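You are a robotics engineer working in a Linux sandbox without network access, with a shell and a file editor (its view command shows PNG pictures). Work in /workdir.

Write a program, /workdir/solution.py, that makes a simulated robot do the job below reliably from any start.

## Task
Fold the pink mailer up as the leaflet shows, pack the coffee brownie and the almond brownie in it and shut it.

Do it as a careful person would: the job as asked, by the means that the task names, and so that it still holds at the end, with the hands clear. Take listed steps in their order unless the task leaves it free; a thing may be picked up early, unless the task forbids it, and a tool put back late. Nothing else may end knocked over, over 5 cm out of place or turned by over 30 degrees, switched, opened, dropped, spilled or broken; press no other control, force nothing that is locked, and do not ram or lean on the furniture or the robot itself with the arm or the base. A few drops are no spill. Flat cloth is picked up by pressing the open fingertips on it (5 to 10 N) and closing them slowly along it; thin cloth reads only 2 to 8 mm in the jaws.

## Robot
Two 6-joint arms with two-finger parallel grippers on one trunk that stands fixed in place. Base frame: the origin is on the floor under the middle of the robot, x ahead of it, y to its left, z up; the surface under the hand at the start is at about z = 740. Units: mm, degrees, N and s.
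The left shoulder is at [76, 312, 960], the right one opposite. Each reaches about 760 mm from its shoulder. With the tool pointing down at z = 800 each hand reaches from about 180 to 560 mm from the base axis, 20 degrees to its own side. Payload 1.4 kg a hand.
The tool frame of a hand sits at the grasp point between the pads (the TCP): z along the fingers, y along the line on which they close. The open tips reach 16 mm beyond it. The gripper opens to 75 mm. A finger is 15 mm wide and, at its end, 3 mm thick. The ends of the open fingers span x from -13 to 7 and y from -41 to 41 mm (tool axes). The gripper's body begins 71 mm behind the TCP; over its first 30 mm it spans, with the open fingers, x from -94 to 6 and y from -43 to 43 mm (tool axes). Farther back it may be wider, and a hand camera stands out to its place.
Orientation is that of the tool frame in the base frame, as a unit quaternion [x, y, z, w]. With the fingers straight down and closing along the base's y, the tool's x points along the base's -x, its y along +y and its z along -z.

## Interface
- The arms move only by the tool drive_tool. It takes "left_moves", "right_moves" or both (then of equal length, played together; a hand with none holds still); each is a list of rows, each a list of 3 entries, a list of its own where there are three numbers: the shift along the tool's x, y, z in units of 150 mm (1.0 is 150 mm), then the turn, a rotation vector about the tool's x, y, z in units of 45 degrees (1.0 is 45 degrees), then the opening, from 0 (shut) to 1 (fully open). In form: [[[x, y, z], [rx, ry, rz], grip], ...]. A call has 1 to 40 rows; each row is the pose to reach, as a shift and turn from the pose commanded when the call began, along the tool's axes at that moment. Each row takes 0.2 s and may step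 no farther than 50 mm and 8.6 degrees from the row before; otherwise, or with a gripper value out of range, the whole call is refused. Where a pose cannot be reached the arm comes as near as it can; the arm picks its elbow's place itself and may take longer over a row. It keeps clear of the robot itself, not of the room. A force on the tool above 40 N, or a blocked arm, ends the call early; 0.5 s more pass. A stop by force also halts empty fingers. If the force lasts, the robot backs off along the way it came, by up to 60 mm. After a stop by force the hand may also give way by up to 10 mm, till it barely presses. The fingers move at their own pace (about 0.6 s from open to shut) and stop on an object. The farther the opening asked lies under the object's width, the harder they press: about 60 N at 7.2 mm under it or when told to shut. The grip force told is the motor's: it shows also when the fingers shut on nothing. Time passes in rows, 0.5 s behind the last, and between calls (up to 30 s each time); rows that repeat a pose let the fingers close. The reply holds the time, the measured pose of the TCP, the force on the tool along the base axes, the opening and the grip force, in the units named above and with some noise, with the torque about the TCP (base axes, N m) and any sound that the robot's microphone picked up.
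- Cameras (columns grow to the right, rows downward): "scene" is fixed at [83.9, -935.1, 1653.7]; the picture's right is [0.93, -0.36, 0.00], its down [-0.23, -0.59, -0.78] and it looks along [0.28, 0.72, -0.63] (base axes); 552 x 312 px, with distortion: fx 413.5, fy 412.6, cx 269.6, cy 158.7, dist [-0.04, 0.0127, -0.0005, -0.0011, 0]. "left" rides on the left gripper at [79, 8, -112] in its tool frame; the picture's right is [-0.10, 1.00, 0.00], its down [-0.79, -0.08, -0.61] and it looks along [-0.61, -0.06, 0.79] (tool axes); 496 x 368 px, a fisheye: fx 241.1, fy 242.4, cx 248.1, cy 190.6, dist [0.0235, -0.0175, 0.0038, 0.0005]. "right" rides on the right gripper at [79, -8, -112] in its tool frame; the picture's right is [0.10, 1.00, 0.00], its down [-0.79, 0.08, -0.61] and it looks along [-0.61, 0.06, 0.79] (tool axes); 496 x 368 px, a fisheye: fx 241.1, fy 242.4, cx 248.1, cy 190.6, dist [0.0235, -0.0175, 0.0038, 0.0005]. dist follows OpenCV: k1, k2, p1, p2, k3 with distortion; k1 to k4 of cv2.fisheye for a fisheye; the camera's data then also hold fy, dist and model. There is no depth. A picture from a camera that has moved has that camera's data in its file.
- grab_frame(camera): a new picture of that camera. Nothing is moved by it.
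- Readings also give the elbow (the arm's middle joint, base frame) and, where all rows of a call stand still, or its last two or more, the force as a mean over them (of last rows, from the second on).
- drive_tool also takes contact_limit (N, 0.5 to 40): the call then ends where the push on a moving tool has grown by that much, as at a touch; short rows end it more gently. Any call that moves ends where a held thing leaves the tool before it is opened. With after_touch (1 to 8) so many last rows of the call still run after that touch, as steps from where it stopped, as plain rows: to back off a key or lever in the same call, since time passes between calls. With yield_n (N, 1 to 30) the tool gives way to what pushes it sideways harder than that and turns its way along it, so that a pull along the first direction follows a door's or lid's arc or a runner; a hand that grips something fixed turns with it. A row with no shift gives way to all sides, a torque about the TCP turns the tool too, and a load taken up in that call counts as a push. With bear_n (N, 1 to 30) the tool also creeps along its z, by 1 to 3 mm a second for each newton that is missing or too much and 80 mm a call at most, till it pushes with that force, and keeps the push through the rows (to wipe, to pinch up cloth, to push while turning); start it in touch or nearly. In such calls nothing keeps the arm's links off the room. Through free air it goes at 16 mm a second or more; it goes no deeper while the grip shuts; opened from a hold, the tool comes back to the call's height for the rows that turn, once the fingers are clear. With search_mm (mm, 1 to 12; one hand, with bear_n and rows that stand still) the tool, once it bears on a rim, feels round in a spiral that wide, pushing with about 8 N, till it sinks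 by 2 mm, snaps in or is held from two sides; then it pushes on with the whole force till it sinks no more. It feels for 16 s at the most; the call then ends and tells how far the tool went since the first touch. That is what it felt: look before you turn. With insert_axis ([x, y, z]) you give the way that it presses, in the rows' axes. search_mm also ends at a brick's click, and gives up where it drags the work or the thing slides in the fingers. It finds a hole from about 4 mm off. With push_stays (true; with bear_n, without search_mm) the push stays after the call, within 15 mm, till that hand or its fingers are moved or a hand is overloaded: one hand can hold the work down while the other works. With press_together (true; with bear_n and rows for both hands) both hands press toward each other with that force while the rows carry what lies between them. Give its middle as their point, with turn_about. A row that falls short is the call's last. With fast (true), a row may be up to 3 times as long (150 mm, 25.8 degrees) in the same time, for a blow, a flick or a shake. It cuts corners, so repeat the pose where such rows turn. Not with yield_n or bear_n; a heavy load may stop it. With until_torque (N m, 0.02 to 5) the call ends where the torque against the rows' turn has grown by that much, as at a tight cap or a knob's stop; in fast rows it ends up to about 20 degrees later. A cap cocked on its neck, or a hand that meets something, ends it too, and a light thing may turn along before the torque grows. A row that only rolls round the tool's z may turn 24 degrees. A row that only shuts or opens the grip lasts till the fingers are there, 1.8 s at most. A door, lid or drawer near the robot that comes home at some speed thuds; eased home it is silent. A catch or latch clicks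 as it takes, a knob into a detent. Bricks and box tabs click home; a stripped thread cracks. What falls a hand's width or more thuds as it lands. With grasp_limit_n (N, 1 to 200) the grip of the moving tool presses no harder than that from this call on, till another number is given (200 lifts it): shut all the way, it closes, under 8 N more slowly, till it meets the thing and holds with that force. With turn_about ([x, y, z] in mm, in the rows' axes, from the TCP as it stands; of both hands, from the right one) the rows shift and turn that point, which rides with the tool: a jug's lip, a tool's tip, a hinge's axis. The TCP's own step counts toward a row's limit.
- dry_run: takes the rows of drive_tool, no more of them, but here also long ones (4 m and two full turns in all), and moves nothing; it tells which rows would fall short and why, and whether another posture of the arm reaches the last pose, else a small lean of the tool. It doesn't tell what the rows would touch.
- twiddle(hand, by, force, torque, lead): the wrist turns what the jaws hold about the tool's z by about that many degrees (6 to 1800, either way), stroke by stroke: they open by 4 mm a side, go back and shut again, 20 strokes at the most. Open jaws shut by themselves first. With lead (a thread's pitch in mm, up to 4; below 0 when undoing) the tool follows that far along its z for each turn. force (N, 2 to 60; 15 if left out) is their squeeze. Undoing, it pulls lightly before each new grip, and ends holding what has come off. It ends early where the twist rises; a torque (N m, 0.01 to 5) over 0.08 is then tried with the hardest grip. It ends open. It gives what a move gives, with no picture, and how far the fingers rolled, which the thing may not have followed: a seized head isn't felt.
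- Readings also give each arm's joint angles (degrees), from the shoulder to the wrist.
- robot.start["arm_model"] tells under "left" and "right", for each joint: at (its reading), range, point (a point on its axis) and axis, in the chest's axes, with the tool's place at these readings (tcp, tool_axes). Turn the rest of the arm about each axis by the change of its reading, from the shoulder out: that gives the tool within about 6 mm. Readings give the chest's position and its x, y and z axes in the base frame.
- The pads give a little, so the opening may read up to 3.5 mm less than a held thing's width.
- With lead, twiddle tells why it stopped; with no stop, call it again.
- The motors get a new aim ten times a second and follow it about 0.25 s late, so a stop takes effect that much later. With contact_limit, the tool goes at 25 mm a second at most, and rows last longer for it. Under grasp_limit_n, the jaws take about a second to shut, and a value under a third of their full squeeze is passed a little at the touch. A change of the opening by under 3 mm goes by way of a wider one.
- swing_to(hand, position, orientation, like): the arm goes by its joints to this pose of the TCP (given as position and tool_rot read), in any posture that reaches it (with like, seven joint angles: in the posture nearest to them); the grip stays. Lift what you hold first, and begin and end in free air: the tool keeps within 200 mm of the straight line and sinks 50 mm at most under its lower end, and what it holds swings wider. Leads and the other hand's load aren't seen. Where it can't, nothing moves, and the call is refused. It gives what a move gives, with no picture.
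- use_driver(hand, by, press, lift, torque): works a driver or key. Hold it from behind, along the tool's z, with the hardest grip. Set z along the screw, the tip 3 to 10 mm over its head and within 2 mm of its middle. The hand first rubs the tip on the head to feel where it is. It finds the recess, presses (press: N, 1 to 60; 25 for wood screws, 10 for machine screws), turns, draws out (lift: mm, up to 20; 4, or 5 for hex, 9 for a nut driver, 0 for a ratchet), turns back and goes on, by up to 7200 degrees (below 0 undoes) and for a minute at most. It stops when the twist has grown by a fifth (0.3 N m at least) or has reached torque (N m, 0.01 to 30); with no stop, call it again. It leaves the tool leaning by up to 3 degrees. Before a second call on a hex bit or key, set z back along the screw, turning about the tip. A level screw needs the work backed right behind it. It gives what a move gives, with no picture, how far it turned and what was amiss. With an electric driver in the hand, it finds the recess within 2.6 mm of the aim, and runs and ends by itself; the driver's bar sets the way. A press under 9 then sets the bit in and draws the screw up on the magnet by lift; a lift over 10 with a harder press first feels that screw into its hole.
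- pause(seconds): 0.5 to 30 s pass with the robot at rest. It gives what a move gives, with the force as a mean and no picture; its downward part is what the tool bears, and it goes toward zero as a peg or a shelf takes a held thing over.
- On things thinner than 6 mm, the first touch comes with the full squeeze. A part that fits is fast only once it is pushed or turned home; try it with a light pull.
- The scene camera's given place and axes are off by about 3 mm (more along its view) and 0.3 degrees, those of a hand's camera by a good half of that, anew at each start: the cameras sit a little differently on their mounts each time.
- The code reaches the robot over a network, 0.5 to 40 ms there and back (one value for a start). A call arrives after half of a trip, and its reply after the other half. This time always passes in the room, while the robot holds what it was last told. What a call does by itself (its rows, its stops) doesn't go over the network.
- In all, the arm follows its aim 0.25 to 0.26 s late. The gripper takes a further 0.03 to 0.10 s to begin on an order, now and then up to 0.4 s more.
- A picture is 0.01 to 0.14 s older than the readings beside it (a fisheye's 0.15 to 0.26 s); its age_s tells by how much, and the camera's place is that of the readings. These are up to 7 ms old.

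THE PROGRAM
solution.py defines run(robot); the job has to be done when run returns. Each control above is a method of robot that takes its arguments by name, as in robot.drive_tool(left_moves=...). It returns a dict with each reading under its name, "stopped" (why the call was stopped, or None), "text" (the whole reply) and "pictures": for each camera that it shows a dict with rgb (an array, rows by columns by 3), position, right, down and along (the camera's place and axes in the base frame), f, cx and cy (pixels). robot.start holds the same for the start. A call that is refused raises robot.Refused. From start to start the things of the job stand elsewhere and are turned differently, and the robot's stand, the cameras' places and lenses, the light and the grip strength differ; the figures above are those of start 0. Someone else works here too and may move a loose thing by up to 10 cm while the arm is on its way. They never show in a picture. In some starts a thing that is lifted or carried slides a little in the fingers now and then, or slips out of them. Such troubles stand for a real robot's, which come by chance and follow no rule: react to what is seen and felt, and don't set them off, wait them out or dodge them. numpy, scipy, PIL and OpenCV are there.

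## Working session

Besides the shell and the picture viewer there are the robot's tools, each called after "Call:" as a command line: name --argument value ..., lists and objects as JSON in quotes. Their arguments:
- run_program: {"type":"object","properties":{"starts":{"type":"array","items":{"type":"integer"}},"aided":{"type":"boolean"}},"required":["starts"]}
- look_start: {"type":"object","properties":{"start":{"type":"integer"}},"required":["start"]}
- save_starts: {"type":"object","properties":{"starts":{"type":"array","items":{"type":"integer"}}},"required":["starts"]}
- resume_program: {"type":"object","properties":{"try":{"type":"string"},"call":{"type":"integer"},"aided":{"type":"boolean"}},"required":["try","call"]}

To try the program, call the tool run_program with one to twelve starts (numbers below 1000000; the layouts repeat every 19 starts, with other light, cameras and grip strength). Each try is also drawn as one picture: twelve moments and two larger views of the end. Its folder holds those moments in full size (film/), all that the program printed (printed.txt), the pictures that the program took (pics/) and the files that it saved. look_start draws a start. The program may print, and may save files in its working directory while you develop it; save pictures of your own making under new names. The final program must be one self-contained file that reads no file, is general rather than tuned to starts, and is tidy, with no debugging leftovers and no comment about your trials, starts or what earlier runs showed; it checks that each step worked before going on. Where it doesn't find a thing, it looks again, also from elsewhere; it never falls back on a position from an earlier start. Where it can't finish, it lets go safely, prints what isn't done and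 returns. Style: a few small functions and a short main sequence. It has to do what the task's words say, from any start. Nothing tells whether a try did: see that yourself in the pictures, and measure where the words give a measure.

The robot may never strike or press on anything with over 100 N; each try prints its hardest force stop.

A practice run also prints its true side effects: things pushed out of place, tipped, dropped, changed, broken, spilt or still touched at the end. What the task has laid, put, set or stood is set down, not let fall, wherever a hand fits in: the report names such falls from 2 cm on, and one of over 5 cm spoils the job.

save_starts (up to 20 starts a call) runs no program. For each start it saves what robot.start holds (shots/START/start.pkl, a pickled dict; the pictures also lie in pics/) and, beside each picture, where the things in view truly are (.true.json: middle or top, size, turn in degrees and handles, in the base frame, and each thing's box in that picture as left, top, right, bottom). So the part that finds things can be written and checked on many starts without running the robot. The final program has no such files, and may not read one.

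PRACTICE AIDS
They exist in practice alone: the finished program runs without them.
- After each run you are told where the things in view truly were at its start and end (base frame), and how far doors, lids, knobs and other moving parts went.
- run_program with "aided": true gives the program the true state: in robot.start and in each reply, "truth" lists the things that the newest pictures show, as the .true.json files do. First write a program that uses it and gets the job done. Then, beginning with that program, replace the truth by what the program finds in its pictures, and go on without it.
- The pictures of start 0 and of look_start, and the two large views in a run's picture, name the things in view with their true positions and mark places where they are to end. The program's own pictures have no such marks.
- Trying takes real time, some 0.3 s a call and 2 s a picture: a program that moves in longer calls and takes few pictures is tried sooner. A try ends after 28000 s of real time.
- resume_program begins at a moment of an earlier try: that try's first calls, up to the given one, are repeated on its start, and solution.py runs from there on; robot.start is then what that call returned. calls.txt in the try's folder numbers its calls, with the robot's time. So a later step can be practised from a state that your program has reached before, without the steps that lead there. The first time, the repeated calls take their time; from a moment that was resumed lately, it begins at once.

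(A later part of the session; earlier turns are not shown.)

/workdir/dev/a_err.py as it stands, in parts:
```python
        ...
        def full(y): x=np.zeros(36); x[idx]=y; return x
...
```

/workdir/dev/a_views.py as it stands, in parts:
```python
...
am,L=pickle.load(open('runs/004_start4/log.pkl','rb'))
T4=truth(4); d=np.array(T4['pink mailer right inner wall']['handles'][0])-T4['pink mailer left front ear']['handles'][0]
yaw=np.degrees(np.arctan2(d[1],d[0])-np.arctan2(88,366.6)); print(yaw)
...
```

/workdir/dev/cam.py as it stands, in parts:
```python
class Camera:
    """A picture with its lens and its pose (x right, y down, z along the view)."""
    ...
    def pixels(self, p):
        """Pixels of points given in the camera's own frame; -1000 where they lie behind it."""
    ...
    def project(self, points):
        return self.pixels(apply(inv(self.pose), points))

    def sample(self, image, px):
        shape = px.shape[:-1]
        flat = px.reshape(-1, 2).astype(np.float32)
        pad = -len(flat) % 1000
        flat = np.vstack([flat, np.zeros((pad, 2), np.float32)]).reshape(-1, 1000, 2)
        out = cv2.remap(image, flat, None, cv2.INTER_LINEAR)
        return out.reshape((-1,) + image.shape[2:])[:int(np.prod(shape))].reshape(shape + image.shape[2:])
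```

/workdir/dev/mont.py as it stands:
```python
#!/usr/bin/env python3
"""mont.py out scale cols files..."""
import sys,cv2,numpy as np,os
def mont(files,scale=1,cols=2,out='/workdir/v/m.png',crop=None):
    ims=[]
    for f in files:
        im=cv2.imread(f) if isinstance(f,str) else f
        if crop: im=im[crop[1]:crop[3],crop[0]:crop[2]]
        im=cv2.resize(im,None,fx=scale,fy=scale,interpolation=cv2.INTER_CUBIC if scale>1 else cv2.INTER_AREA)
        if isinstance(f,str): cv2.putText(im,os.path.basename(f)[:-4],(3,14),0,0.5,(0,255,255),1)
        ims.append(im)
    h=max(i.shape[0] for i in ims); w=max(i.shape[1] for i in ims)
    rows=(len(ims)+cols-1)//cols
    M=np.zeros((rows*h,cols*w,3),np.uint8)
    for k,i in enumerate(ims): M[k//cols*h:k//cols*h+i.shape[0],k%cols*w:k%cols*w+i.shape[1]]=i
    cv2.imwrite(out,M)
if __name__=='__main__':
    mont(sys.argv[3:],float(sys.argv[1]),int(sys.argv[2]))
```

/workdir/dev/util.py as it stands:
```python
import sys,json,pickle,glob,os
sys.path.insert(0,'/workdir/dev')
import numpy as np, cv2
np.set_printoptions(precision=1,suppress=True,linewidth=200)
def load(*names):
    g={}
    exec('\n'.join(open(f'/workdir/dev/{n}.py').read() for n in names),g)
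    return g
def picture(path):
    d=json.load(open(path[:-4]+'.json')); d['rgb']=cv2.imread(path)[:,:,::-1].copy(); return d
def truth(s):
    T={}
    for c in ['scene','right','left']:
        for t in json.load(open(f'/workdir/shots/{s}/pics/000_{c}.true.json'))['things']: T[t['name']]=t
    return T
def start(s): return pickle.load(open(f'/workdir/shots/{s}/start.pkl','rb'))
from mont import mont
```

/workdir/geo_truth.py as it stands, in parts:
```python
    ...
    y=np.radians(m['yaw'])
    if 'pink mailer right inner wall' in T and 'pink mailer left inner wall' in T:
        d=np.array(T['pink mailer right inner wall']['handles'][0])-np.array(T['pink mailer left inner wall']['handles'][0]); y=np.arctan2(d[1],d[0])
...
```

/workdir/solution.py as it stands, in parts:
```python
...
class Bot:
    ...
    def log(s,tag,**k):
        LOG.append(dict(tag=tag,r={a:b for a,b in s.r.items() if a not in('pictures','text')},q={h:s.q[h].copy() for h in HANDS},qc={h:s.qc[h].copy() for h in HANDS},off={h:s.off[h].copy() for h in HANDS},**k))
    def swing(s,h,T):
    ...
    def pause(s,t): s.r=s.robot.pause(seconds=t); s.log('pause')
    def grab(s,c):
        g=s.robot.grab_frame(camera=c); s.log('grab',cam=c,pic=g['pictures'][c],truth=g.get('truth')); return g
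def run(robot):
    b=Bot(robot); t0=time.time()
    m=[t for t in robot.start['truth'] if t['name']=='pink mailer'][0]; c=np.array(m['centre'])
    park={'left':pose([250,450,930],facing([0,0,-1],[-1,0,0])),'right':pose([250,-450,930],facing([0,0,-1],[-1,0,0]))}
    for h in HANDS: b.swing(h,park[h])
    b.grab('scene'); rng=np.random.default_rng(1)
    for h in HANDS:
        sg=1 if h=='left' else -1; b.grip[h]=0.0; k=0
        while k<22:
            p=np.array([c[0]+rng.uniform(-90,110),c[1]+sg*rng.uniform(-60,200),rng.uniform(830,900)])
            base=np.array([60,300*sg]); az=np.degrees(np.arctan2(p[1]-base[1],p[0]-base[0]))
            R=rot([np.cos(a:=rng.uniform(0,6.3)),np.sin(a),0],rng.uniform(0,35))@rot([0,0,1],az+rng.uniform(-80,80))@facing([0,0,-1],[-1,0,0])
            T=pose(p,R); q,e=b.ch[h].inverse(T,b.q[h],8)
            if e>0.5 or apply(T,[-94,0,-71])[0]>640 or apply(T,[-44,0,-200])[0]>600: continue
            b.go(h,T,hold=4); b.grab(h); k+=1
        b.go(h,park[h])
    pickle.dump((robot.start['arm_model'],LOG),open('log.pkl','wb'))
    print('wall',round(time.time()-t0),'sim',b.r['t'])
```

```bash
cd /workdir; cat > dev/p1_math.py <<'E'
"""Folds the mailer blank into a box, packs both brownies and shuts the lid. Units: mm, degrees, N."""
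import cv2
import numpy as np
from scipy.spatial.transform import Rotation

X, Y, Z = np.eye(3)


class NotDone(Exception):
    """A step of the job could not be finished."""


# ---------------------------------------------------------------- poses

def unit(v):
    v = np.asarray(v, float)
    return v / np.linalg.norm(v)


def sin(degrees):
    return np.sin(np.radians(degrees))


def cos(degrees):
    return np.cos(np.radians(degrees))


def heading(v):
    return np.degrees(np.arctan2(v[1], v[0]))


def wrap(degrees):
    return (degrees + 180) % 360 - 180


def turn(vector):
    """The rotation matrix of a rotation vector."""
    return cv2.Rodrigues(np.radians(np.asarray(vector, float)))[0]


def turn_of(R):
    return Rotation.from_matrix(R).as_rotvec(degrees=True)


def pose(p=(0, 0, 0), R=None):
    T = np.eye(4)
    T[:3, 3] = p
    if R is not None:
        T[:3, :3] = R
    return T


def nudge(x):
    return pose(x[:3], turn(x[3:6]))


def inv(T):
    return pose(-T[:3, :3].T @ T[:3, 3], T[:3, :3].T)


def apply(T, p):
    return np.asarray(p, float) @ T[:3, :3].T + T[:3, 3]


def hinge(point, vector):
    R = turn(vector)
    return pose(np.asarray(point, float) - R @ np.asarray(point, float), R)


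def apart(A, B):
    """The shift and the turn that lead from pose A to pose B."""
    return np.r_[B[:3, 3] - A[:3, 3], turn_of(B[:3, :3] @ A[:3, :3].T)]


def between(A, B, share):
    d = share * apart(A, B)
    return pose(A[:3, 3] + d[:3], turn(d[3:]) @ A[:3, :3])


def facing(along, camera):
    """The tool's orientation with the fingers along one direction and the camera's side towards another."""
    z = unit(along)
    x = unit(np.asarray(camera, float) - z * np.dot(camera, z))
    return np.column_stack([x, np.cross(z, x), z])


def slopes(function, x, step=0.01):
    """A function's value and its derivatives."""
    value = function(x)
    return value, np.array([(function(x + step * e) - value) / step for e in np.eye(len(x))]).T


E
cat > dev/p2_arm.py <<'E'
# ---------------------------------------------------------------- arms

SHOULDER, UPPER, FORE, CRANK, WRIST = 20.0, 264.0, 252.25, 13.772, 73.8
WRIST_IN_TOOL = np.array([-44.0, 0.0, -166.55])
TIP = np.array([0.0, 0.0, 16.0])
LOW = np.array([-148, -88, 2, -88, 2, -118]) + 3.0
HIGH = np.array([173, 118, 175, 88, 178, 118]) - 3.0
FRICTION = np.array([0.25, 0.95, 0.75, 0.55, 0.55, 0.55])
STIFFNESS = np.array([80, 80, 80, 10, 10, 10]) * 1000 * np.pi / 180
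ERROR_SPREAD = np.r_[[2.5] * 6, 15, 15, 5, 0.7, 0.7, 0.7, 1.2, 1.2, 1.2, 0.2, 0.2, 0.2, 0.3, 0.3, 0.3, [0.15] * 6]
FLIP = np.diag([-1.0, 1.0, -1.0])


def loads(q):
    """The shares of their greatest weight that the three pitch joints bear."""
    hand = 1.7 * sin(q[1] + q[2] + q[3])
    fore = hand + 5.2 * sin(q[1] + q[2] - CRANK)
    return np.array([(fore + 8.5 * sin(q[1])) / 12, fore / 6, hand / 1.7])


class Arm:
    """One arm: its kinematics, the errors of its readings and what it was last told."""

    def __init__(self, start, name):
        self.name, self.side = name, 1 if name == "right" else -1
        chest = pose(start["chest position"], Rotation.from_matrix(np.array(start["chest axes"]).T).as_matrix())
        self.base = chest @ pose([60, -300 * self.side, 0])
        self.mirror = np.diag([1.0, self.side, 1.0, 1.0])
        self.error = np.zeros(len(ERROR_SPREAD))
        self.sights = []
        self.lead, self.trim, self.push, self.grip = np.zeros(6), np.zeros(6), np.zeros(3), 1.0
        self.command = None
        self.read(start)
        self.q = self.angles.copy()

    def read(self, reply):
        self.reading = pose(reply[self.name + "_position"], Rotation.from_quat(reply[self.name + "_tool_rot"]).as_matrix())
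        self.angles = self.inverse(self.reading)
        self.gap = reply[self.name + "_finger_gap"]
        self.force = np.array(reply[self.name + "_contact_force"])

    def forward(self, q):
        pitch, fore = q[1] + q[2] + q[3] - 180, q[1] + q[2] - CRANK
        out = SHOULDER + UPPER * sin(q[1]) + FORE * sin(fore) - WRIST * sin(pitch)
        up = UPPER * cos(q[1]) + FORE * cos(fore) - WRIST * cos(pitch)
        R = turn(Z * q[0]) @ turn(Y * pitch) @ turn(X * (90 - q[4])) @ turn(Z * -q[5]) @ FLIP
        T = pose(np.array([out * cos(q[0]), out * sin(q[0]), up]) - R @ WRIST_IN_TOOL, R)
        return self.base @ self.mirror @ T @ self.mirror

    def inverse(self, T):
        """The joint angles for a pose as it is read; they may lie beyond the limits."""
        T = self.mirror @ inv(self.base) @ T @ self.mirror
        wrist = apply(T, WRIST_IN_TOOL)
        swing = heading(wrist)
        M = turn(Z * -swing) @ T[:3, :3] @ FLIP
        pitch, lean = np.degrees([np.arctan2(M[0, 2], M[2, 2]), np.arcsin(np.clip(-M[1, 2], -1, 1))])
        out = np.hypot(*wrist[:2]) - SHOULDER + WRIST * sin(pitch)
        up = wrist[2] + WRIST * cos(pitch)
        bend = np.degrees(np.arccos(np.clip((out ** 2 + up ** 2 - UPPER ** 2 - FORE ** 2) / (2 * UPPER * FORE), -1, 1)))
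        raised = heading([up, out]) - heading([UPPER + FORE * cos(bend), FORE * sin(bend)])
        elbow = bend + CRANK
        return np.array([swing, raised, elbow, pitch + 180 - raised - elbow, 90 - lean, -heading([M[1, 1], M[1, 0]])])

    def slack(self, q, lead, error):
        return error[:6] + np.r_[0, error[18:21] * loads(q), 0, 0] + error[21:27] * lead

    def truly(self, q, lead=None, error=None):
        """Where the tool really is when the joints read q."""
        error = self.error if error is None else error
        slack = self.slack(q, self.lead if lead is None else lead, error)
        return self.base @ nudge(error[6:12]) @ inv(self.base) @ self.forward(q + slack)

    def joints_for(self, T):
        """The readings at which the tool really is at this pose."""
        q = self.inverse(self.base @ inv(nudge(self.error[6:12])) @ inv(self.base) @ T)
        return q - self.slack(q, self.lead, self.error)

    def room(self, T):
        """By how many degrees the joints stay within their limits at this pose."""
        q = self.joints_for(T)
        return min((q - LOW).min(), (HIGH - q).min(), q[2] - CRANK - 8)

    @property
    def aim(self):
        return self.truly(self.q)

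    @property
    def place(self):
        return self.truly(self.angles)

    def camera_pose(self, q, lead, mount, error):
        return self.truly(q, lead, error) @ mount @ nudge(error[12:18])

    def calibrate(self):
        """Fits the errors of the readings to the camera poses that were seen."""
        def misfit(x):
            rows = [weight @ apart(np.eye(4), inv(seen) @ self.camera_pose(q, lead, mount, x))
                    for q, lead, mount, seen, weight in self.sights]
            return np.concatenate(rows + [x / ERROR_SPREAD])

        for _ in range(3):
            value, J = slopes(misfit, self.error)
            self.error = self.error - np.linalg.lstsq(J, value, rcond=None)[0]

    def row(self, q, grip, push):
        """The next commanded pose: it leads the joints by their friction and by the force that is asked."""
        self.lead = np.clip(self.lead + (q - self.q) / 0.15, -1, 1)
        self.q, self.grip, self.push = q, grip, push
        told = q + self.lead * FRICTION * np.r_[1, 0.6 + 0.7 * loads(q)[0], 1, 1, 1, 1] + self.trim
        if push.any():
            told = told + slopes(lambda a: apply(self.forward(a), TIP), q)[1].T @ push * 180 / np.pi / STIFFNESS
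        return self.forward(np.clip(told, LOW - 2, HIGH + 2))


E
cat > dev/t_arm.py <<'E'
from util import *
globals().update(load('p1_math','p2_arm'))
import time
for s in (0,3):
    st=start(s)
    for h in('left','right'):
        a=Arm(st,h); print(a.angles,st[h+'_joint angles'],apart(a.forward(a.angles),a.reading))
rng=np.random.default_rng(0); e=0;t=time.time()
for i in range(1000):
    q=rng.uniform([-60,0,30,-80,10,-110],[80,70,120,80,170,110]); e=max(e,abs(wrap(a.inverse(a.forward(q))-q)).max()) if np.hypot(*(apply(a.forward(q),WRIST_IN_TOOL)-a.base[:3,3])[:2])>150 else e
print(e,time.time()-t)
E
python3 dev/t_arm.py
```

```text
[-37.4  23.3  82.7  73.3  90.5 -36.8] [-37.4, 23.4, 0.0, 82.6, 73.4, 90.5, -36.8] [-0.  0.  0. -0.  0.  0.]
[29.3 12.7 90.  77.5 89.5 28.9] [29.2, 12.6, 0.0, 90.0, 77.4, 89.5, 28.8] [-0. -0. -0. -0.  0.  0.]
[24.9  5.1 91.8 83.  90.3 24.3] [24.9, 5.1, 0.0, 91.8, 83.0, 90.4, 24.3] [ 0. -0.  0. -0.  0. -0.]
[36.8 25.2 80.4 74.3 90.  35.8] [36.8, 25.2, 0.0, 80.4, 74.3, 90.0, 35.8] [ 0.  0.  0.  0. -0. -0.]
3.979039320256561e-13 0.33602190017700195
```

```bash
cd /workdir; python3 - <<'E'
s=open('dev/p2_arm.py').read()
s=s.replace("self.lead, self.trim, self.push, self.grip = np.zeros(6), np.zeros(6), np.zeros(3), 1.0","self.lead, self.drag, self.push, self.grip = np.zeros(6), np.zeros((2, 6)), np.zeros(3), 1.0")
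s=s.replace("        told = q + self.lead * FRICTION * np.r_[1, 0.6 + 0.7 * loads(q)[0], 1, 1, 1, 1] + self.trim\n","""        told = q + self.lead * FRICTION * np.r_[1, 0.6 + 0.7 * loads(q)[0], 1, 1, 1, 1]
        told = told + (self.drag[0] * (1 - self.lead) + self.drag[1] * (1 + self.lead)) / 2
""")
s=s.rstrip()+'''

    def learn(self, moved):
        """Takes what is left of a free move as friction, and leads each joint towards its aim again."""
        short = self.q - self.angles
        for j in np.flatnonzero((moved * self.lead > 0.1) | (short * self.lead > 0.1)):
            if abs(self.lead[j]) > 0.9:
                way = int(self.lead[j] > 0)
                self.drag[way, j] = np.clip(self.drag[way, j] + 0.8 * short[j], -1, 1)
        self.lead = np.where(abs(short) > 0.2, np.sign(short), self.lead)


class Path:
    """The rows of one arm, built up from where it was last sent."""

    def __init__(self, arm):
        self.arm, self.rows = arm, []
        self.T, self.q, self.grip, self.push = arm.aim, arm.q, arm.grip, arm.push

    def add(self, q):
        self.q = np.clip(q, LOW, HIGH)
        self.rows.append((self.q, self.grip, self.push))

    def to(self, goal=None, pace=30.0, push=None, rows=1):
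        """A straight move, at so many mm a row, while the force changes to the one given."""
        start, first = self.T, self.push
        goal = start if goal is None else goal
        push = first if push is None else np.asarray(push, float)
        d = apart(start, goal)
        n = int(np.ceil(max(rows, np.linalg.norm(d[:3]) / pace, np.linalg.norm(d[3:]) / min(6, pace / 2.5),
                            np.linalg.norm(push - first) / 3) - 1e-6))
        for i in range(1, n + 1):
            self.push = first + (push - first) * i / n
            self.add(self.arm.joints_for(between(start, goal, i / n)))
        self.T = goal
        return self

    def by(self, shift, **how):
        return self.to(pose(shift) @ self.T, **how)

    def through(self, poses, **how):
        for T in poses:
            self.to(T, **how)
        return self

    def swing(self, goal):
        """A move by the joints, which never sinks under its lower end."""
        first, last = self.q, np.clip(self.arm.joints_for(goal), LOW, HIGH)
        trail = [self.arm.truly(first + (last - first) * s) for s in np.linspace(0, 1, 9)]
        steps = np.array([apart(a, b) for a, b in zip(trail, trail[1:])]).reshape(8, 2, 3)
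        n = int(8 * (np.linalg.norm(steps, axis=2) / [34, 6]).max()) + 1
        for i in range(1, n + 1):
            T = self.arm.truly(first + (last - first) * i / n)
            T[2, 3] = max(T[2, 3], min(self.T[2, 3], goal[2, 3]))
            self.add(self.arm.joints_for(T))
        self.T = goal
        return self

    def jaws(self, gap, rows=0):
        self.grip = float(np.clip(gap / 75, 0, 1))
        return self.wait(rows)

    def wait(self, rows):
        for _ in range(rows):
            self.add(self.q)
        return self


class Hands:
    """Both arms, and the calls that move them."""

    def __init__(self, robot):
        self.robot = robot
        self.left, self.right = Arm(robot.start, "left"), Arm(robot.start, "right")
        self.both = (self.left, self.right)

    def heed(self, reply):
        self.reply = reply
        for arm in self.both:
            arm.read(reply)

    def anchor(self, arm):
        """Sends an arm to where it is, so that its commanded pose is known again."""
        arm.command, arm.q, arm.lead, arm.push = arm.reading, arm.angles.copy(), np.zeros(6), np.zeros(3)
        self.heed(self.robot.swing_to(hand=arm.name, position=arm.command[:3, 3].tolist(),
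                                      orientation=Rotation.from_matrix(arm.command[:3, :3]).as_quat().tolist()))

    def play(self, *paths, **options):
        """Runs the paths side by side; False where they were cut short."""
        count = max(len(path.rows) for path in paths)
        poses = {}
        for path in paths:
            if path.arm.command is None:
                self.anchor(path.arm)
            poses[path.arm] = [(path.arm.row(*row), row[1]) for row in path.wait(count - len(path.rows)).rows]
        rows, last = [], {arm: arm.command for arm in poses}
        for i in range(count):
            steps = [apart(last[arm], poses[arm][i][0]).reshape(2, 3) for arm in poses]
            n = int((np.linalg.norm(steps, axis=2) / [47, 8]).max()) + 1
            rows += [{arm: (between(last[arm], poses[arm][i][0], k / n), poses[arm][i][1]) for arm in poses}
                     for k in range(1, n + 1)]
            last = {arm: poses[arm][i][0] for arm in poses}
        for first in range(0, len(rows), 40):
            moves = {}
            for arm in poses:
                steps = [(inv(arm.command) @ row[arm][0], row[arm][1]) for row in rows[first:first + 40]]
                moves[arm.name + "_moves"] = [[(D[:3, 3] / 150).tolist(), (turn_of(D[:3, :3]) / 45).tolist(), grip]
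                                              for D, grip in steps]
                arm.command = arm.command @ steps[-1][0]
            self.heed(self.robot.drive_tool(**moves, **options))
            if self.reply["stopped"]:
                for arm in poses:
                    self.anchor(arm)
                return False
        return True

    def place(self, *paths, within=1.5):
        """Runs free moves and corrects their ends by the readings."""
        for _ in range(4):
            before = [path.arm.angles for path in paths]
            if not self.play(*[path.wait(2) for path in paths]):
                return False
            off = [path.arm for path in paths if np.linalg.norm(apart(path.arm.place, path.arm.aim)[:3]) > within]
            for path, angles in zip(paths, before):
                lead = path.arm.lead
                path.arm.learn(path.arm.angles - angles)
                if path.arm not in off:
                    path.arm.lead = lead
            if not off:
                break
            paths = [Path(arm) for arm in off]
        return True

    def look(self, name):
        return Camera(self.robot.grab_frame(camera=name)["pictures"][name])


'''
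open('dev/p2_arm.py','w').write(s)
c=open('dev/cam.py').read()
c='# ---------------------------------------------------------------- cameras\n\n'+c.replace('Rot.','Rotation.').rstrip()+'\n\n\n'
open('dev/p3_cam.py','w').write(c)
E
cat > dev/p4_model.py <<'E'
# ---------------------------------------------------------------- the mailer
# Its frame: x to the right, y towards the lid, z up, from the middle of the floor's card.

TABLE, CARD = 740.0, 3.0
SIDE, END, HEIGHT = 98.3, 61.5, 63.0
EAR, RIM, INNER, LID, WING = 94.8, 161.5, 168.1, 244.2, 87.0


def mirrored(half):
    return half + [(-x, y) for x, y in half[::-1]]


def panels():
    """Each panel's parent, a point and the axis of its crease, and its outline in the flat blank."""
    notch = [(0, -114.8), (7.1, -117.5), (10.5, -124.5)]
    parts = {"floor": (None, None, None, mirrored([(SIDE, -END), (SIDE, END)])),
             "front": ("floor", (0, -END), -X, mirrored(notch + [(EAR, -124.5), (EAR, -END)])),
             "back": ("floor", (0, END), X, mirrored([(EAR, END), (EAR, END + HEIGHT)])),
             "lid": ("back", (0, END + HEIGHT), X, mirrored([(WING, END + HEIGHT), (WING, LID)])),
             "tuck": ("lid", (0, LID), X, mirrored([(82.8, LID), (82.8, 284), (77, 295), (67, 301)]))}
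    ear = [(EAR, 64), (153.2, 64), (153.2, 107.5), (128, 121.2), (EAR, 123.5)]
    wing = [(WING, 126), (107.5, 132.8), (126.3, 152), (141.7, 176.5), (141.7, 220), (WING, 238)]
    inner = [(INNER, 59.3), (230.4, 56.8), (230.4, 44), (233.2, 43), (233.2, 22), (230.4, 21)]
    for s in (1, -1):
        def part(parent, x, outline, flip=1):
            return parent, (s * x, 0), -s * Y, [(s * u, flip * v) for u, v in outline][::s * flip]

        parts["front ear", s] = part("front", EAR, ear, -1)
        parts["back ear", s] = part("back", EAR, ear)
        parts["wing", s] = part("lid", WING, wing)
        parts["outer", s] = part("floor", SIDE, [(SIDE, -END), (RIM, -END), (RIM, END), (SIDE, END)])
        parts["rim", s] = part(("outer", s), RIM, [(RIM, -59.6), (INNER, -59.3), (INNER, 59.3), (RIM, 59.6)])
        parts["inner", s] = part(("rim", s), INNER, [(u, -v) for u, v in inner] + inner[::-1])
    return parts


PANELS = panels()


def folded(name, angles):
    """Takes points of a panel from the flat blank to where these angles put them."""
    parent, point, axis, _ = PANELS[name]
    if parent is None:
        return np.eye(4)
    return folded(parent, angles) @ hinge((*point, 0), axis * angles.get(name, 0))


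def on_card(points):
    """Which points of the plane lie on the flat blank."""
    outlines = [np.float32(outline) for *_, outline in PANELS.values()]
    return np.array([any(cv2.pointPolygonTest(o, (float(x), float(y)), False) >= 0 for o in outlines) for x, y in points])


def cut_edges(name, step=3.0):
    """Points along a panel's free edges, and the outward directions there."""
    corners = np.array(PANELS[name][3], float)
    points, outward = [], []
    for a, b in zip(corners, np.roll(corners, -1, 0)):
        n = int(np.linalg.norm(b - a) / step)
        points += [a + (b - a) * (i + 0.5) / n for i in range(n)]
        outward += [unit([b[1] - a[1], a[0] - b[0]]) for _ in range(n)]
    points, outward = np.array(points), np.array(outward)
    free = ~(on_card(points + 1.0 * outward) | on_card(points + 5.0 * outward))
    return np.c_[points, np.full(len(points), CARD / 2)][free], np.c_[outward, np.zeros(len(points))][free]


EDGES = {name: cut_edges(name) for name in PANELS}
OUTLINE, OUTWARD = (np.vstack(column) for column in zip(*EDGES.values()))


E
cat > dev/p5_see.py <<'E'
# ---------------------------------------------------------------- seeing

def pinkness(rgb):
    logs = np.log(cv2.GaussianBlur(rgb.astype(np.float32), (0, 0), 0.7) + 12)
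    return logs[..., 0] + logs[..., 2] - 2 * logs[..., 1]


def find_edges(camera, points, outward, reach):
    """Where the pink ends, near these points of the camera's frame: pixels, normals and which were found."""
    px = camera.pixels(points)
    normal = camera.pixels(points + outward) - px
    normal /= np.linalg.norm(normal, axis=1)[:, None] + 1e-9
    d = np.arange(-reach - 3, reach + 3.01, 0.5)
    line = px[:, None] + d[None, :, None] * normal[:, None]
    pink, light = camera.sample(pinkness(camera.rgb), line), camera.sample(camera.rgb.max(2), line)
    fall = (pink[:, 4:-8] - pink[:, 8:-4]) * (np.minimum(light[:, :-12], light[:, 12:]) > 80)
    k, i = fall[:, 1:-1].argmax(1) + 1, np.arange(len(px))
    a, b, c = fall[i, k - 1], fall[i, k], fall[i, k + 1]
    shift = d[6:-6][k] + 0.25 * np.clip((a - c) / (a - 2 * b + c - 1e-9), -2, 2)
    return px + shift[:, None] * normal, normal, b > 0.15


def fit_blank(camera, seen, reaches=(25, 15, 8, 4, 3)):
    """The flat blank's pose in the camera's frame, how firmly the edges fix it, and how many agree."""
    along = np.cross(Z, OUTWARD)
    for reach in reaches:
        points = apply(seen, OUTLINE)
        tangent = camera.pixels(points + along @ seen[:3, :3].T) - camera.pixels(points)
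        target, _, found = find_edges(camera, points, OUTWARD @ seen[:3, :3].T, reach)
        normal = (tangent[:, ::-1] * [1, -1] / (np.linalg.norm(tangent, axis=1)[:, None] + 1e-9))[found]
        for _ in range(5):
            miss, J = slopes(lambda x: ((camera.pixels(apply(nudge(x) @ seen, OUTLINE[found])) - target[found]) * normal).sum(1), np.zeros(6))
            weight = 1 / (1 + (miss / (0.3 + reach / 8)) ** 2)
            firm = (J.T * weight) @ J + np.diag([1, 1, 1, 10, 10, 10]) * (0.3 if reach > 10 else 1e-3)
            seen = nudge(-np.linalg.solve(firm, (J.T * weight) @ miss)) @ seen
    return seen, firm, int((abs(miss) < 0.8).sum())


def sight(hands, arm, box):
    """Takes the flat blank, as this arm's camera sees it, for the arm's calibration."""
    camera = hands.look(arm.name)
    mount = inv(arm.reading) @ camera.pose
    guess = arm.camera_pose(arm.angles, arm.lead, mount, arm.error)
    seen, firm, agree = fit_blank(camera, inv(guess) @ box)
    if agree < 110:
        return False
    spread = 8 * np.linalg.inv(firm) + np.diag([0.4, 0.4, 0.4, 0.1, 0.1, 0.1]) ** 2
    arm.sights.append((arm.angles, arm.lead, mount, box @ inv(seen), np.linalg.cholesky(np.linalg.inv(spread)).T))
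    arm.calibrate()
    return True


E
cat > dev/harness.py <<'E'
# ---- development harness
import pickle, time, base64, sys, os, traceback
np.set_printoptions(precision=1, suppress=True, linewidth=200)
LOGF = None
def log(*a):
    global LOGF
    if LOGF is None: LOGF = open('log.txt', 'w')
    print(*a, file=LOGF, flush=True)
class Spy:
    def __init__(s, robot, n=0):
        s.robot, s.start, s.Refused, s.n, s.truth, s.shots, s.hands, s.t = robot, robot.start, robot.Refused, n, {}, [], None, 0
        s.note(robot.start)
    def note(s, r):
        s.fresh = {t['name'].replace('pink mailer ', ''): t for t in r.get('truth') or []}
        s.truth.update(s.fresh); s.t = r.get('t', s.t)
    def __getattr__(s, name):
        def call(**k):
            r = getattr(s.robot, name)(**k); s.n += 1; s.note(r)
            if r.get('stopped'): log(f'  #{s.n} STOPPED', r['stopped'])
            extra = [l for l in r['text'].split('\n') if not l.startswith(('left_', 'right_', 'chest', 't:', 'left joints', 'right joints', 'taken'))]
            if extra and name != 'dry_run': log(f'  #{s.n} t={s.t}', extra)
            if name == 'grab_frame':
                p = r['pictures'][k['camera']]; cam = Camera(p); arm = getattr(s.hands, k['camera'], None)
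                T = cam.pose if arm is None else arm.camera_pose(arm.angles, arm.lead, inv(arm.reading) @ cam.pose, arm.error)
                s.shots.append(dict(n=s.n, cam=k['camera'], pic=p, pose=T, truth=dict(s.fresh), tools={a.name: (a.place, a.gap) for a in s.hands.both}, box=getattr(s.hands,'box',None)))
            return r
        return call
    def dump(s): pickle.dump(s.shots, open('shots.pkl', 'wb'))
SHORT = {'front wall': 'F', 'back wall': 'B', 'lid': 'Lid', 'tuck flap': 'Tk'}
def angles(spy):
    f = lambda n: SHORT.get(n) or ''.join(w[0] for w in n.split()).replace('l', 'L', 1).replace('r', 'R', 1) if n[0] in 'lr' else SHORT.get(n, n)
    m = spy.fresh.get('pink mailer')
    return ' '.join(f"{f(n)}={t['now']:.0f}" for n, t in sorted(spy.fresh.items()) if 'now' in t and abs(t['now']) > 0.6) + (f" box{m['centre']} {m['yaw']} tilt {m['tilt']}" if m else '')
def report(hands, tag, cam=None):
    spy = hands.robot
    if cam: hands.look(cam)
    B = inv(hands.box)
    log(f'#{spy.n} {tag}:', angles(spy) if cam else '', *[f'| {a.name[0]} tip{apply(B @ a.place, TIP)} off{B[:3, :3] @ (apply(a.place, TIP) - apply(a.aim, TIP))} F{B[:3, :3] @ a.force} g{a.gap:.0f}' for a in hands.both if a.place[2, 3] < 915])
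def checkpoint(hands, tag):
    spy = hands.robot
    state = {k: v for k, v in vars(hands).items() if k not in ('robot', 'left', 'right', 'both', 'reply')}
    pickle.dump(dict(n=spy.n, state=state, arms=[vars(a) for a in hands.both]), open(f'ck_{tag}.pkl', 'wb')); log(f'== checkpoint {tag} call {spy.n} t={spy.t}')
RESUME = None
def begin(robot):
    ck = pickle.loads(base64.b64decode(RESUME)) if RESUME else None
    spy = Spy(robot, ck['n'] if ck else 0)
    if not ck:
        hands = Hands(spy)
    else:
        hands = Hands.__new__(Hands); hands.robot = spy; vars(hands).update(ck['state'])
        hands.both = hands.left, hands.right = Arm.__new__(Arm), Arm.__new__(Arm)
        for a, v in zip(hands.both, ck['arms']): vars(a).update(v)
    spy.hands = hands
    return hands
def true_box(spy):
    T = spy.truth; m = T['pink mailer']; P = []; Q = []
    for n, p in {'left front ear': (-122.3, -91.8), 'right front ear': (122.3, -91.8), 'left back ear': (-122.3, 91.8), 'right back ear': (122.3, 91.8), 'left inner wall': (-199.2, 0), 'right inner wall': (199.2, 0), 'lid': (0, 184.6), 'front wall': (0, -92.9), 'back wall': (0, 93), 'pink mailer': (0, 0), 'left outer wall': (-130, 0), 'right outer wall': (130, 0)}.items():
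        if n in T: P.append(complex(*p)); Q.append(complex(*T[n]['centre'][:2]))
    P, Q = np.array(P), np.array(Q); r = ((Q - Q.mean()) * np.conj(P - P.mean())).sum(); r /= abs(r); c = Q.mean() - r * P.mean()
    return pose([c.real, c.imag, 741.5], turn(Z * np.degrees(np.angle(r))))
def run(robot):
    t0 = time.time(); hands = begin(robot)
    try: experiment(hands)
    except Exception: log(traceback.format_exc()); print(traceback.format_exc()[-600:])
    hands.robot.dump(); log('wall', round(time.time() - t0), 'sim', hands.robot.t)
E
cat > dev/mk.py <<'E'
#!/usr/bin/env python3
"""mk.py experiment [run checkpoint]: builds solution.py for a development run"""
import sys,glob,base64,pickle
src=''.join(open(f).read() for f in sorted(glob.glob('/workdir/dev/p[0-9]*_*.py')))+open('/workdir/dev/harness.py').read()+open(f'/workdir/dev/{sys.argv[1]}.py').read()
if len(sys.argv)>2:
    f=glob.glob(f'/workdir/runs/{sys.argv[2]}*/ck_{sys.argv[3]}.pkl')[0]; b=open(f,'rb').read()
    src=src.replace('RESUME = None','RESUME = %r'%base64.b64encode(b).decode()); print('resume',f.split('/')[-2],'call',pickle.loads(b)['n'])
compile(src,'solution.py','exec'); open('/workdir/solution.py','w').write(src)
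E
cat > dev/e1.py <<'E'
def at(hands, p, along=-Z, camera=-Y):
    """tool pose with the fingertips at p in the box frame"""
    R = facing(along, camera); return hands.box @ pose(np.asarray(p, float) - R @ TIP, R)
def park(arm): return pose([250, -430 * arm.side, 930], facing(-Z, -X))
def experiment(hands):
    L, R = hands.both; hands.box = true_box(hands.robot)
    hands.place(Path(L).jaws(0).swing(park(L)), Path(R).jaws(0).swing(park(R)), within=9)
    for arm in hands.both:
        s = arm.side
        for p, along, cam in [((s*60,0,150),(0,0,-1),(0,-1,0)), ((s*150,20,110),(-s*.5,0,-1),(s,-.5,0)), ((s*40,-60,110),(0,.6,-1),(0,-1,0)), ((-s*30,60,100),(-s*.3,.2,-1),(-s*.3,-1,0)),((s*90,110,110),(-s*.1,.1,-1),(s,.2,0)), ((s*120,-30,100),(s*.2,-.1,-1),(s*.5,-1,0))]:
            T = at(hands, p, along, cam)
            if arm.room(T) < 0: log('skip', p, arm.joints_for(T)); continue
            n = hands.robot.n; hands.place(Path(arm).swing(T).wait(2)); before = arm.place; short = arm.q - arm.angles
            ok = sight(hands, arm, hands.box); log(arm.name, ok, 'calls', hands.robot.n - n - 1, 'short', short, 'change', apart(before, arm.place))
        log(arm.error); log(arm.drag)
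        hands.place(Path(arm).swing(park(arm)), within=9)
    checkpoint(hands, 'cal')
    # side views of the right gripper
    hands.place(Path(R).swing(at(hands, (30, 0, 60), -Z, (0, -1, 0))), Path(L).swing(at(hands, (-130, 0, 60), (1, 0, -.8), (0, 0, 1))) if L.room(at(hands, (-130, 0, 60), (1, 0, -.8), (0, 0, 1))) > 0 else Path(L).swing(at(hands, (-130, 0, 60), -Z, (-1, 0, 0))))
    report(hands, 'side', 'left')
    hands.place(Path(R).swing(at(hands, (30, 0, 60), -Z, (1, 0, 0)))); report(hands, 'side', 'left')
    hands.place(Path(R).swing(at(hands, (30, 0, 60), -Z, (0, -1, 0))), Path(L).swing(park(L)))
    # stiffness
    hands.place(Path(R).to(at(hands, (30, 0, 8))))
    for F in [(0,0,0), (0,0,-5), (0,0,-10), (0,0,-15), (0,0,-20), (0,0,-15), (0,0,-10), (0,0,-5), (0,0,0)]:
        hands.play(Path(R).to(at(hands, (30, 0, 1.5)), push=F, pace=4).wait(3)); report(hands, f'press {F}')
        log('     ', R.inverse(R.command) - R.angles, hands.reply['right_moment'])
    hands.place(Path(R).by(Z * 80))
E
python3 dev/mk.py e1; python3 - <<'E'
import sys; sys.path.insert(0,'/workdir/dev')
from util import *
G=load('p1_math','p2_arm','p3_cam','p4_model','p5_see'); globals().update(G)
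print(len(OUTLINE))
am,L=pickle.load(open('/workdir/runs/004_start4/log.pkl','rb'))
M=pose([408,-47,741.5],turn(Z*-69.18)); import time;t=time.time()
print([fit_blank(c,inv(c.pose)@M)[2] for c in [Camera(e['pic']) for e in L if e['tag']=='grab']],time.time()-t)
E
```

```text
582
[529, 376, 362, 347, 330, 375, 248, 382, 356, 254, 283, 365, 357, 359, 248, 251, 344, 213, 397, 377, 261, 325, 376, 379, 395, 205, 357, 250, 349, 330, 379, 205, 377, 321, 367, 360, 378, 397, 425, 309, 293, 379, 295, 403, 364] 3.3950483798980713
```

Call:
run_program --starts '[17]' --aided true

```text
start 17: the program ran to its end; ended at 121 s after 74 calls; force stops 0; side effects: none; picture: runs/005_start17/film.png
truly, at the start (base frame, mm): pink mailer middle [384.0, -31.0, 741.0], turned -90.0 degrees; coffee brownie middle [540.0, 257.0, 750.0], turned 69.0 degrees; pink mailer inside top [388.0, -31.0, 743.0], turned -90.0 degrees; almond brownie middle [364.0, -406.0, 750.0], turned -140.0 degrees; pink mailer right front ear middle [293.0, -154.0, 741.0], turned to -0.0 degrees (shut 90.0, open 0.0); pink mailer right outer wall middle [385.0, -161.0, 741.0], turned to 0.0 degrees (shut 90.0, open 0.0); pink mailer right wall top middle [385.0, -196.0, 741.0], turned to 0.0 degrees (shut 90.0, open 0.0); pink mailer right inner wall middle [385.0, -231.0, 741.0], turned to 0.0 degrees (shut 90.0, open 0.0); pink mailer front wall middle [291.0, -32.0, 741.0], turned to 0.0 degrees (shut 90.0, open 0.0); pink mailer right back ear middle [476.0, -153.0, 741.0], turned to 0.0 degrees (shut 90.0, open 0.0); pink mailer back wall middle [477.0, -31.0, 741.0], turned to -0.0 degrees (shut 90.0, open 0.0); pink mailer left front ear middle [291.0, 90.0, 741.0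], turned to -0.0 degrees (shut 90.0, open 0.0); pink mailer left outer wall middle [383.0, 99.0, 741.0], turned to 0.0 degrees (shut 90.0, open 0.0); pink mailer right lid wing middle [570.0, -141.0, 741.0], turned to 0.0 degrees (shut 90.0, open 0.0); pink mailer left inner wall middle [382.0, 168.0, 741.0], turned to 0.0 degrees (shut 90.0, open 0.0); pink mailer lid middle [568.0, -30.0, 741.0], turned to -0.0 degrees (shut 90.0, open 0.0)
truly, at the end (base frame, mm): pink mailer middle [384.0, -31.0, 741.0], turned -90.0 degrees; coffee brownie middle [540.0, 257.0, 750.0], turned 69.0 degrees; pink mailer inside top [388.0, -31.0, 743.0], turned -90.0 degrees; almond brownie middle [364.0, -406.0, 750.0], turned -140.0 degrees; pink mailer back wall middle [477.0, -31.0, 742.0], turned to 0.0 degrees (shut 90.0, open 0.0); pink mailer right outer wall middle [385.0, -161.0, 742.0], turned to 0.0 degrees (shut 90.0, open 0.0); pink mailer front wall middle [291.0, -32.0, 742.0], turned to 0.0 degrees (shut 90.0, open 0.0); pink mailer right back ear middle [476.0, -153.0, 742.0], turned to 0.0 degrees (shut 90.0, open 0.0); pink mailer right front ear middle [293.0, -154.0, 742.0], turned to 0.0 degrees (shut 90.0, open 0.0); pink mailer right wall top middle [385.0, -196.0, 742.0], turned to -0.0 degrees (shut 90.0, open 0.0); pink mailer left outer wall middle [383.0, 99.0, 742.0], turned to 0.0 degrees (shut 90.0, open 0.0); pink mailer right inner wall middle [385.0, -231.0, 742.0], turned to -0.0 degrees (shut 90.0, open 0.0); pink mailer left back ear middle [475.0, 92.0, 742.0], turned to 0.0 degrees (shut 90.0, open 0.0); pink mailer left front ear middle [291.0, 90.0, 742.0], turned to 0.0 degrees (shut 90.0, open 0.0); pink mailer lid middle [568.0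, -30.0, 742.0], turned to -0.0 degrees (shut 90.0, open 0.0); pink mailer left wall top middle [383.0, 133.0, 742.0], turned to -0.0 degrees (shut 90.0, open 0.0)
truly, parts that move: pink mailer right front ear turns from 90 (shut) to 0 (open) degrees: -0 at the start, -0 to -0 on the way, 0 at the end; pink mailer right outer wall turns from 90 (shut) to 0 (open) degrees: 0 at the start, 0 to 0 on the way, 0 at the end; pink mailer right wall top turns from 90 (shut) to 0 (open) degrees: 0 at the start, 0 to 0 on the way, -0 at the end; pink mailer right inner wall turns from 90 (shut) to 0 (open) degrees: 0 at the start, 0 to 0 on the way, -0 at the end; pink mailer front wall turns from 90 (shut) to 0 (open) degrees: 0 at the start, 0 to 0 on the way, 0 at the end; pink mailer right back ear turns from 90 (shut) to 0 (open) degrees: 0 at the start, 0 to 0 on the way, 0 at the end; pink mailer back wall turns from 90 (shut) to 0 (open) degrees: -0 at the start, -0 to -0 on the way, 0 at the end; pink mailer left front ear turns from 90 (shut) to 0 (open) degrees: -0 at the start, -0 to -0 on the way, 0 at the end
```

```bash
cd /workdir; cat > dev/last.sh <<'E'
#!/bin/bash
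ls -d /workdir/runs/* | sort | tail -1
E
chmod +x dev/last.sh; d=$(dev/last.sh); cat $d/log.txt; ls $d/pics | tail -4
```

```text
left True calls 2 short [-0.  -0.2  0.3 -0.1  0.1 -0.1] change [-4.4 -7.3  2.3 -2.8 -2.3 -1.1]
left True calls 4 short [ 0.1  0.1 -0.   0.  -0.1  0.1] change [ 0.   2.   0.9 -0.  -0.7  0.3]
left True calls 2 short [ 0.1  0.2 -0.2 -0.1  0.1  0. ] change [ 0.4  3.5 -1.8  0.7  0.3  0.2]
left True calls 3 short [-0.1 -0.   0.1 -0.1 -0.1 -0.2] change [ 0.7  0.2 -0.1 -0.  -0.1 -0. ]
left True calls 2 short [-0.1  0.1 -0.5  0.4 -0.1  0. ] change [-1.  -0.3 -0.8 -0.2  0.  -0.1]
left True calls 2 short [-0.   0.2 -0.4  0.5  0.1 -0.1] change [ 1.3 -0.8 -0.6 -0.1 -0.3  0.1]
[ -0.4   0.3  -0.2  -3.5  -1.5  -1.3 -15.7   2.7   1.    0.3  -0.6   0.   -0.1   0.9  -0.7  -0.1   0.2   0.1   0.    0.1   0.4  -0.2   0.    0.   -0.   -0.2  -0. ]
[[ 0.  -0.4 -0.3 -0.1 -0.4  0. ]
 [-0.   0.1 -0.3 -0.1  0.1  0. ]]
right True calls 4 short [ 0.1 -0.1 -0.5  0.3 -0.2 -0.2] change [-0.6  6.1  3.   0.6 -2.5  0.5]
right True calls 3 short [-0.1 -0.  -0.2  0.2 -0.1 -0.1] change [-1.3 -0.6  0.1  0.1 -0.2  0.1]
right True calls 2 short [ 0.   0.2 -0.2  0.2  0.  -0.1] change [-0.4 -0.9  0.7 -0.   0.1 -0.1]
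right True calls 2 short [-0.  -0.2  0.3 -0.2  0.2 -0.2] change [ 0.8 -2.2 -2.4 -0.2  0.  -0.1]
right True calls 2 short [-0.   0.1 -0.1 -0.  -0.2  0. ] change [-0.7 -0.6 -1.2 -0.1  0.1 -0. ]
right True calls 2 short [-0.1  0.2 -0.4  0.2 -0.1 -0.1] change [ 0.9  0.4 -1.   0.  -0.2 -0.1]
[ -0.   -0.1  -0.2  -2.3   0.3  -0.4 -10.9   1.    2.   -0.3  -0.1  -0.   -0.1   2.   -0.2  -0.1   0.    0.    0.1   0.1   0.4  -0.2  -0.    0.    0.   -0.1  -0.1]
[[-0.1 -0.3 -0.3 -0.2  0.  -0.2]
 [-0.   0.2 -0.3 -0.   0.  -0.1]]
== checkpoint cal call 47 t=79.6
#52 side:  box[384.0, -31.0, 741.0] -90.0 tilt 0 | l tip[-131.2   -0.8   60. ] off[ 0.3 -2.  -1.1] F[ 0.4 -2.9  1.7] g0 | r tip[29.7  1.2 59.9] off[ 0.2  1.1 -0.6] F[ 2.4 -5.2  1.5] g0
#55 side:  box[384.0, -31.0, 741.0] -90.0 tilt 0 | l tip[-131.1   -0.6   59.9] off[ 0.4 -1.8 -1.2] F[-0.  -2.9  2. ] g0 | r tip[33.   2.2 60. ] off[0.7 0.7 0.4] F[-3.9  5.6 -0.9] g0
#62 press (0, 0, 0):  | r tip[30.   3.   4.1] off[-0.1  3.   2.7] F[-0.2 -0.4  2. ] g0
      [-0.   1.4  0.4 -0.2  0.3  0.6] [0.0, 0.05, 0.04]
#63 press (0, 0, -5):  | r tip[30.7  2.3  1.1] off[ 0.7  2.1 -0.4] F[0.5 0.3 8.4] g0
      [-0.   2.3  1.  -1.4  0.9  0.6] [-0.06, 0.02, 0.06]
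#64 press (0, 0, -10):  | r tip[30.9  2.2  0.7] off[ 0.9  2.1 -0.8] F[-1.   3.  12.8] g0
      [-0.   3.6  1.6 -2.8  1.5  0.6] [-0.07, 0.05, 0.05]
#65 press (0, 0, -15):  | r tip[30.8  1.9  0.3] off[ 0.8  1.8 -1.2] F[ 0.5 -1.6 17.2] g0
      [-0.1  4.9  2.2 -4.2  2.2  0.5] [0.0, -0.05, 0.07]
#66 press (0, 0, -20):  | r tip[31.1  1.9 -0.1] off[ 1.1  1.8 -1.6] F[-0.1 -0.7 22.5] g0
      [-0.   6.2  2.8 -5.5  2.9  0.5] [0.0, 0.01, 0.05]
#67 press (0, 0, -15):  | r tip[30.7  1.8  0.3] off[ 0.7  1.6 -1.2] F[ 1.  -2.  17.4] g0
      [-0.1  4.9  2.2 -4.2  2.2  0.5] [0.07, -0.09, 0.02]
#68 press (0, 0, -10):  | r tip[30.2  1.8  0.9] off[ 0.1  1.6 -0.6] F[-0.2  0.1 13.1] g0
      [-0.1  3.6  1.6 -2.8  1.5  0.5] [-0.02, -0.03, 0.04]
#69 press (0, 0, -5):  | r tip[30.2  2.   1.4] off[-0.   1.7 -0.1] F[1.3 0.3 7.8] g0
      [ 0.   2.3  1.  -1.5  0.9  0.5] [0.03, -0.05, 0.05]
#70 press (0, 0, 0):  | r tip[29.9  1.3  1.9] off[-0.3  1.   0.4] F[ 2.3 -1.6  3. ] g0
      [ 0.   1.   0.4 -0.2  0.3  0.4] [0.07, -0.04, 0.08]
wall 127 sim 121.1
064_left.json
064_left.png
068_left.json
068_left.png
```

```bash
cd /workdir; cat > dev/a_grip.py <<'E'
from util import *
globals().update(load('p1_math','p2_arm','p3_cam','p4_model'))
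S=pickle.load(open('runs/005_start17/shots.pkl','rb'))[-2:]
out=[]
for s,ax in zip(S,(0,1)):
    c=Camera(s['pic']); c.pose=s['pose']; T=s['tools']['right'][0]
    a,b=np.meshgrid(np.arange(-110,110,.3),np.arange(-140,30,.3)); P=np.zeros(a.shape+(3,)); P[...,ax]=a; P[...,2]=b
    if ax==1: P[...,0]=-3
    im=c.sample(c.rgb,c.project(apply(T,P)))[:,:,::-1]; im=(255*(im/255.)**.6).astype(np.uint8).copy()
    for v in range(-100,101,20): cv2.line(im,(int((v+110)/.3),0),(int((v+110)/.3),im.shape[0]),(0,160,0) if v else (0,0,255),1); cv2.putText(im,str(v),(int((v+110)/.3),560),0,.4,(0,0,0))
    for v in range(-120,21,20): cv2.line(im,(0,int((v+140)/.3)),(im.shape[1],int((v+140)/.3)),(0,160,0) if v else (0,0,255),1); cv2.putText(im,str(v),(0,int((v+140)/.3)),0,.4,(0,0,0))
    out.append(im)
cv2.imwrite('v/m.png',np.hstack(out))
E
python3 dev/a_grip.py
```

```text
(no output)
```

View /workdir/v/m.png

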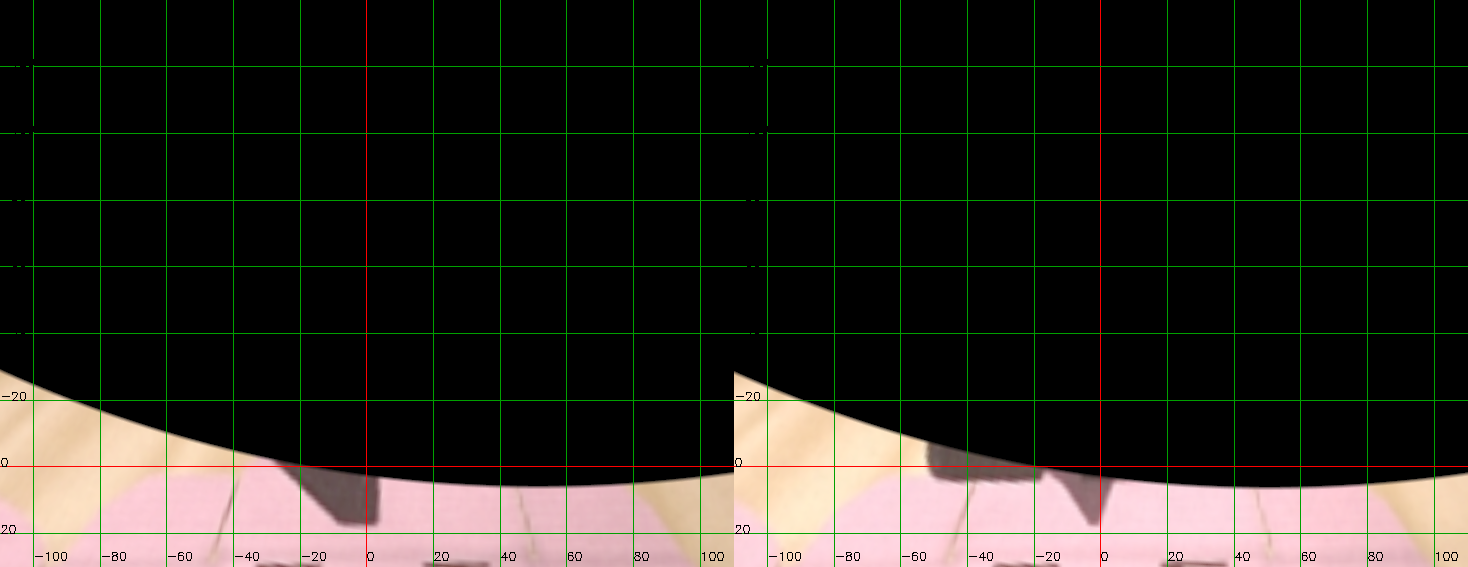

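```bash
cd /workdir
cat > dev/e2.py <<'E'
def at(hands, p, along=-Z, camera=-Y, tip=TIP):
    R = facing(along, camera); return hands.box @ pose(np.asarray(p, float) - R @ tip, R)
def park(arm): return pose([250, -430 * arm.side, 930], facing(-Z, -X))
def experiment(hands):
    L, R = hands.both
    TL = at(hands, (-110, 0, 150), (1, 0, -.45), (0, 0, 1)); log(L.joints_for(TL), L.room(TL))
    hands.place(Path(R).swing(at(hands, (20, 0, 30), (-.64,0,-.77), (0, -1, 0))), Path(L).swing(TL)); report(hands, 'side', 'left')
    hands.place(Path(R).swing(at(hands, (20, 0, 30), (-.64,0,-.77), (1, 0, 0)))); report(hands, 'side', 'left')
    hold = lambda z: at(hands, (-65, 35, z), (.35, 0, -1), (0, -1, 0))
    gap = 40; tip = np.array([-3, gap / 2, 16])
    def lift(p, tilt=15):
        T = at(hands, p, (0, sin(tilt), -cos(tilt)), (1, 0, 0)); Rm = T[:3, :3]
        s = np.sign((inv(hands.box)[:3, :3] @ Rm)[1, 1])
        return at(hands, p, (0, sin(tilt), -cos(tilt)), (1, 0, 0), tip * [1, -s, 1])
    log(R.joints_for(lift((55, -135, 0))))
    hands.place(Path(R).by(Z * 60).jaws(gap).swing(lift((55, -135, 40))).to(lift((55, -135, 6))), Path(L).swing(hold(100)).to(hold(10)))
    B = hands.box[:3, :3]
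    hands.play(Path(L).to(hold(1.5), push=-Z * 12, pace=4), Path(R).to(lift((55, -135, -1)), push=-Z * 1, pace=4).wait(2)); report(hands, 'down', 'right')
    checkpoint(hands, 'down')
    hands.play(Path(R).to(lift((55, -124.5, -1)), pace=3).to(push=B @ [0, 4, -1], rows=2).wait(2)); report(hands, 'pushed', 'right')
    def arc(a, r=63): return lift((55, -61.5 - r * cos(a), r * sin(a) - 1))
    for a in (8, 20, 40, 60):
        hands.play(Path(R).to(arc(a), push=B @ [0, 4 if a < 30 else 2, 0], pace=4).wait(1)); report(hands, f'arc {a}', 'right')
    hands.play(Path(R).to(lift((55, -63, 45)), push=[0, 0, 0], pace=5).wait(1)); report(hands, 'upright', 'right')
    hands.look('scene'); checkpoint(hands, 'up')
    hands.play(Path(R).jaws(75).to(lift((55, -95, 50)), pace=5).by(Z * 40).wait(1)); report(hands, 'released', 'right')
    hands.robot.pause(seconds=5); report(hands, 'later', 'right')
E
python3 dev/mk.py e2 005 cal
```

```text
resume 005_start17 call 47
```

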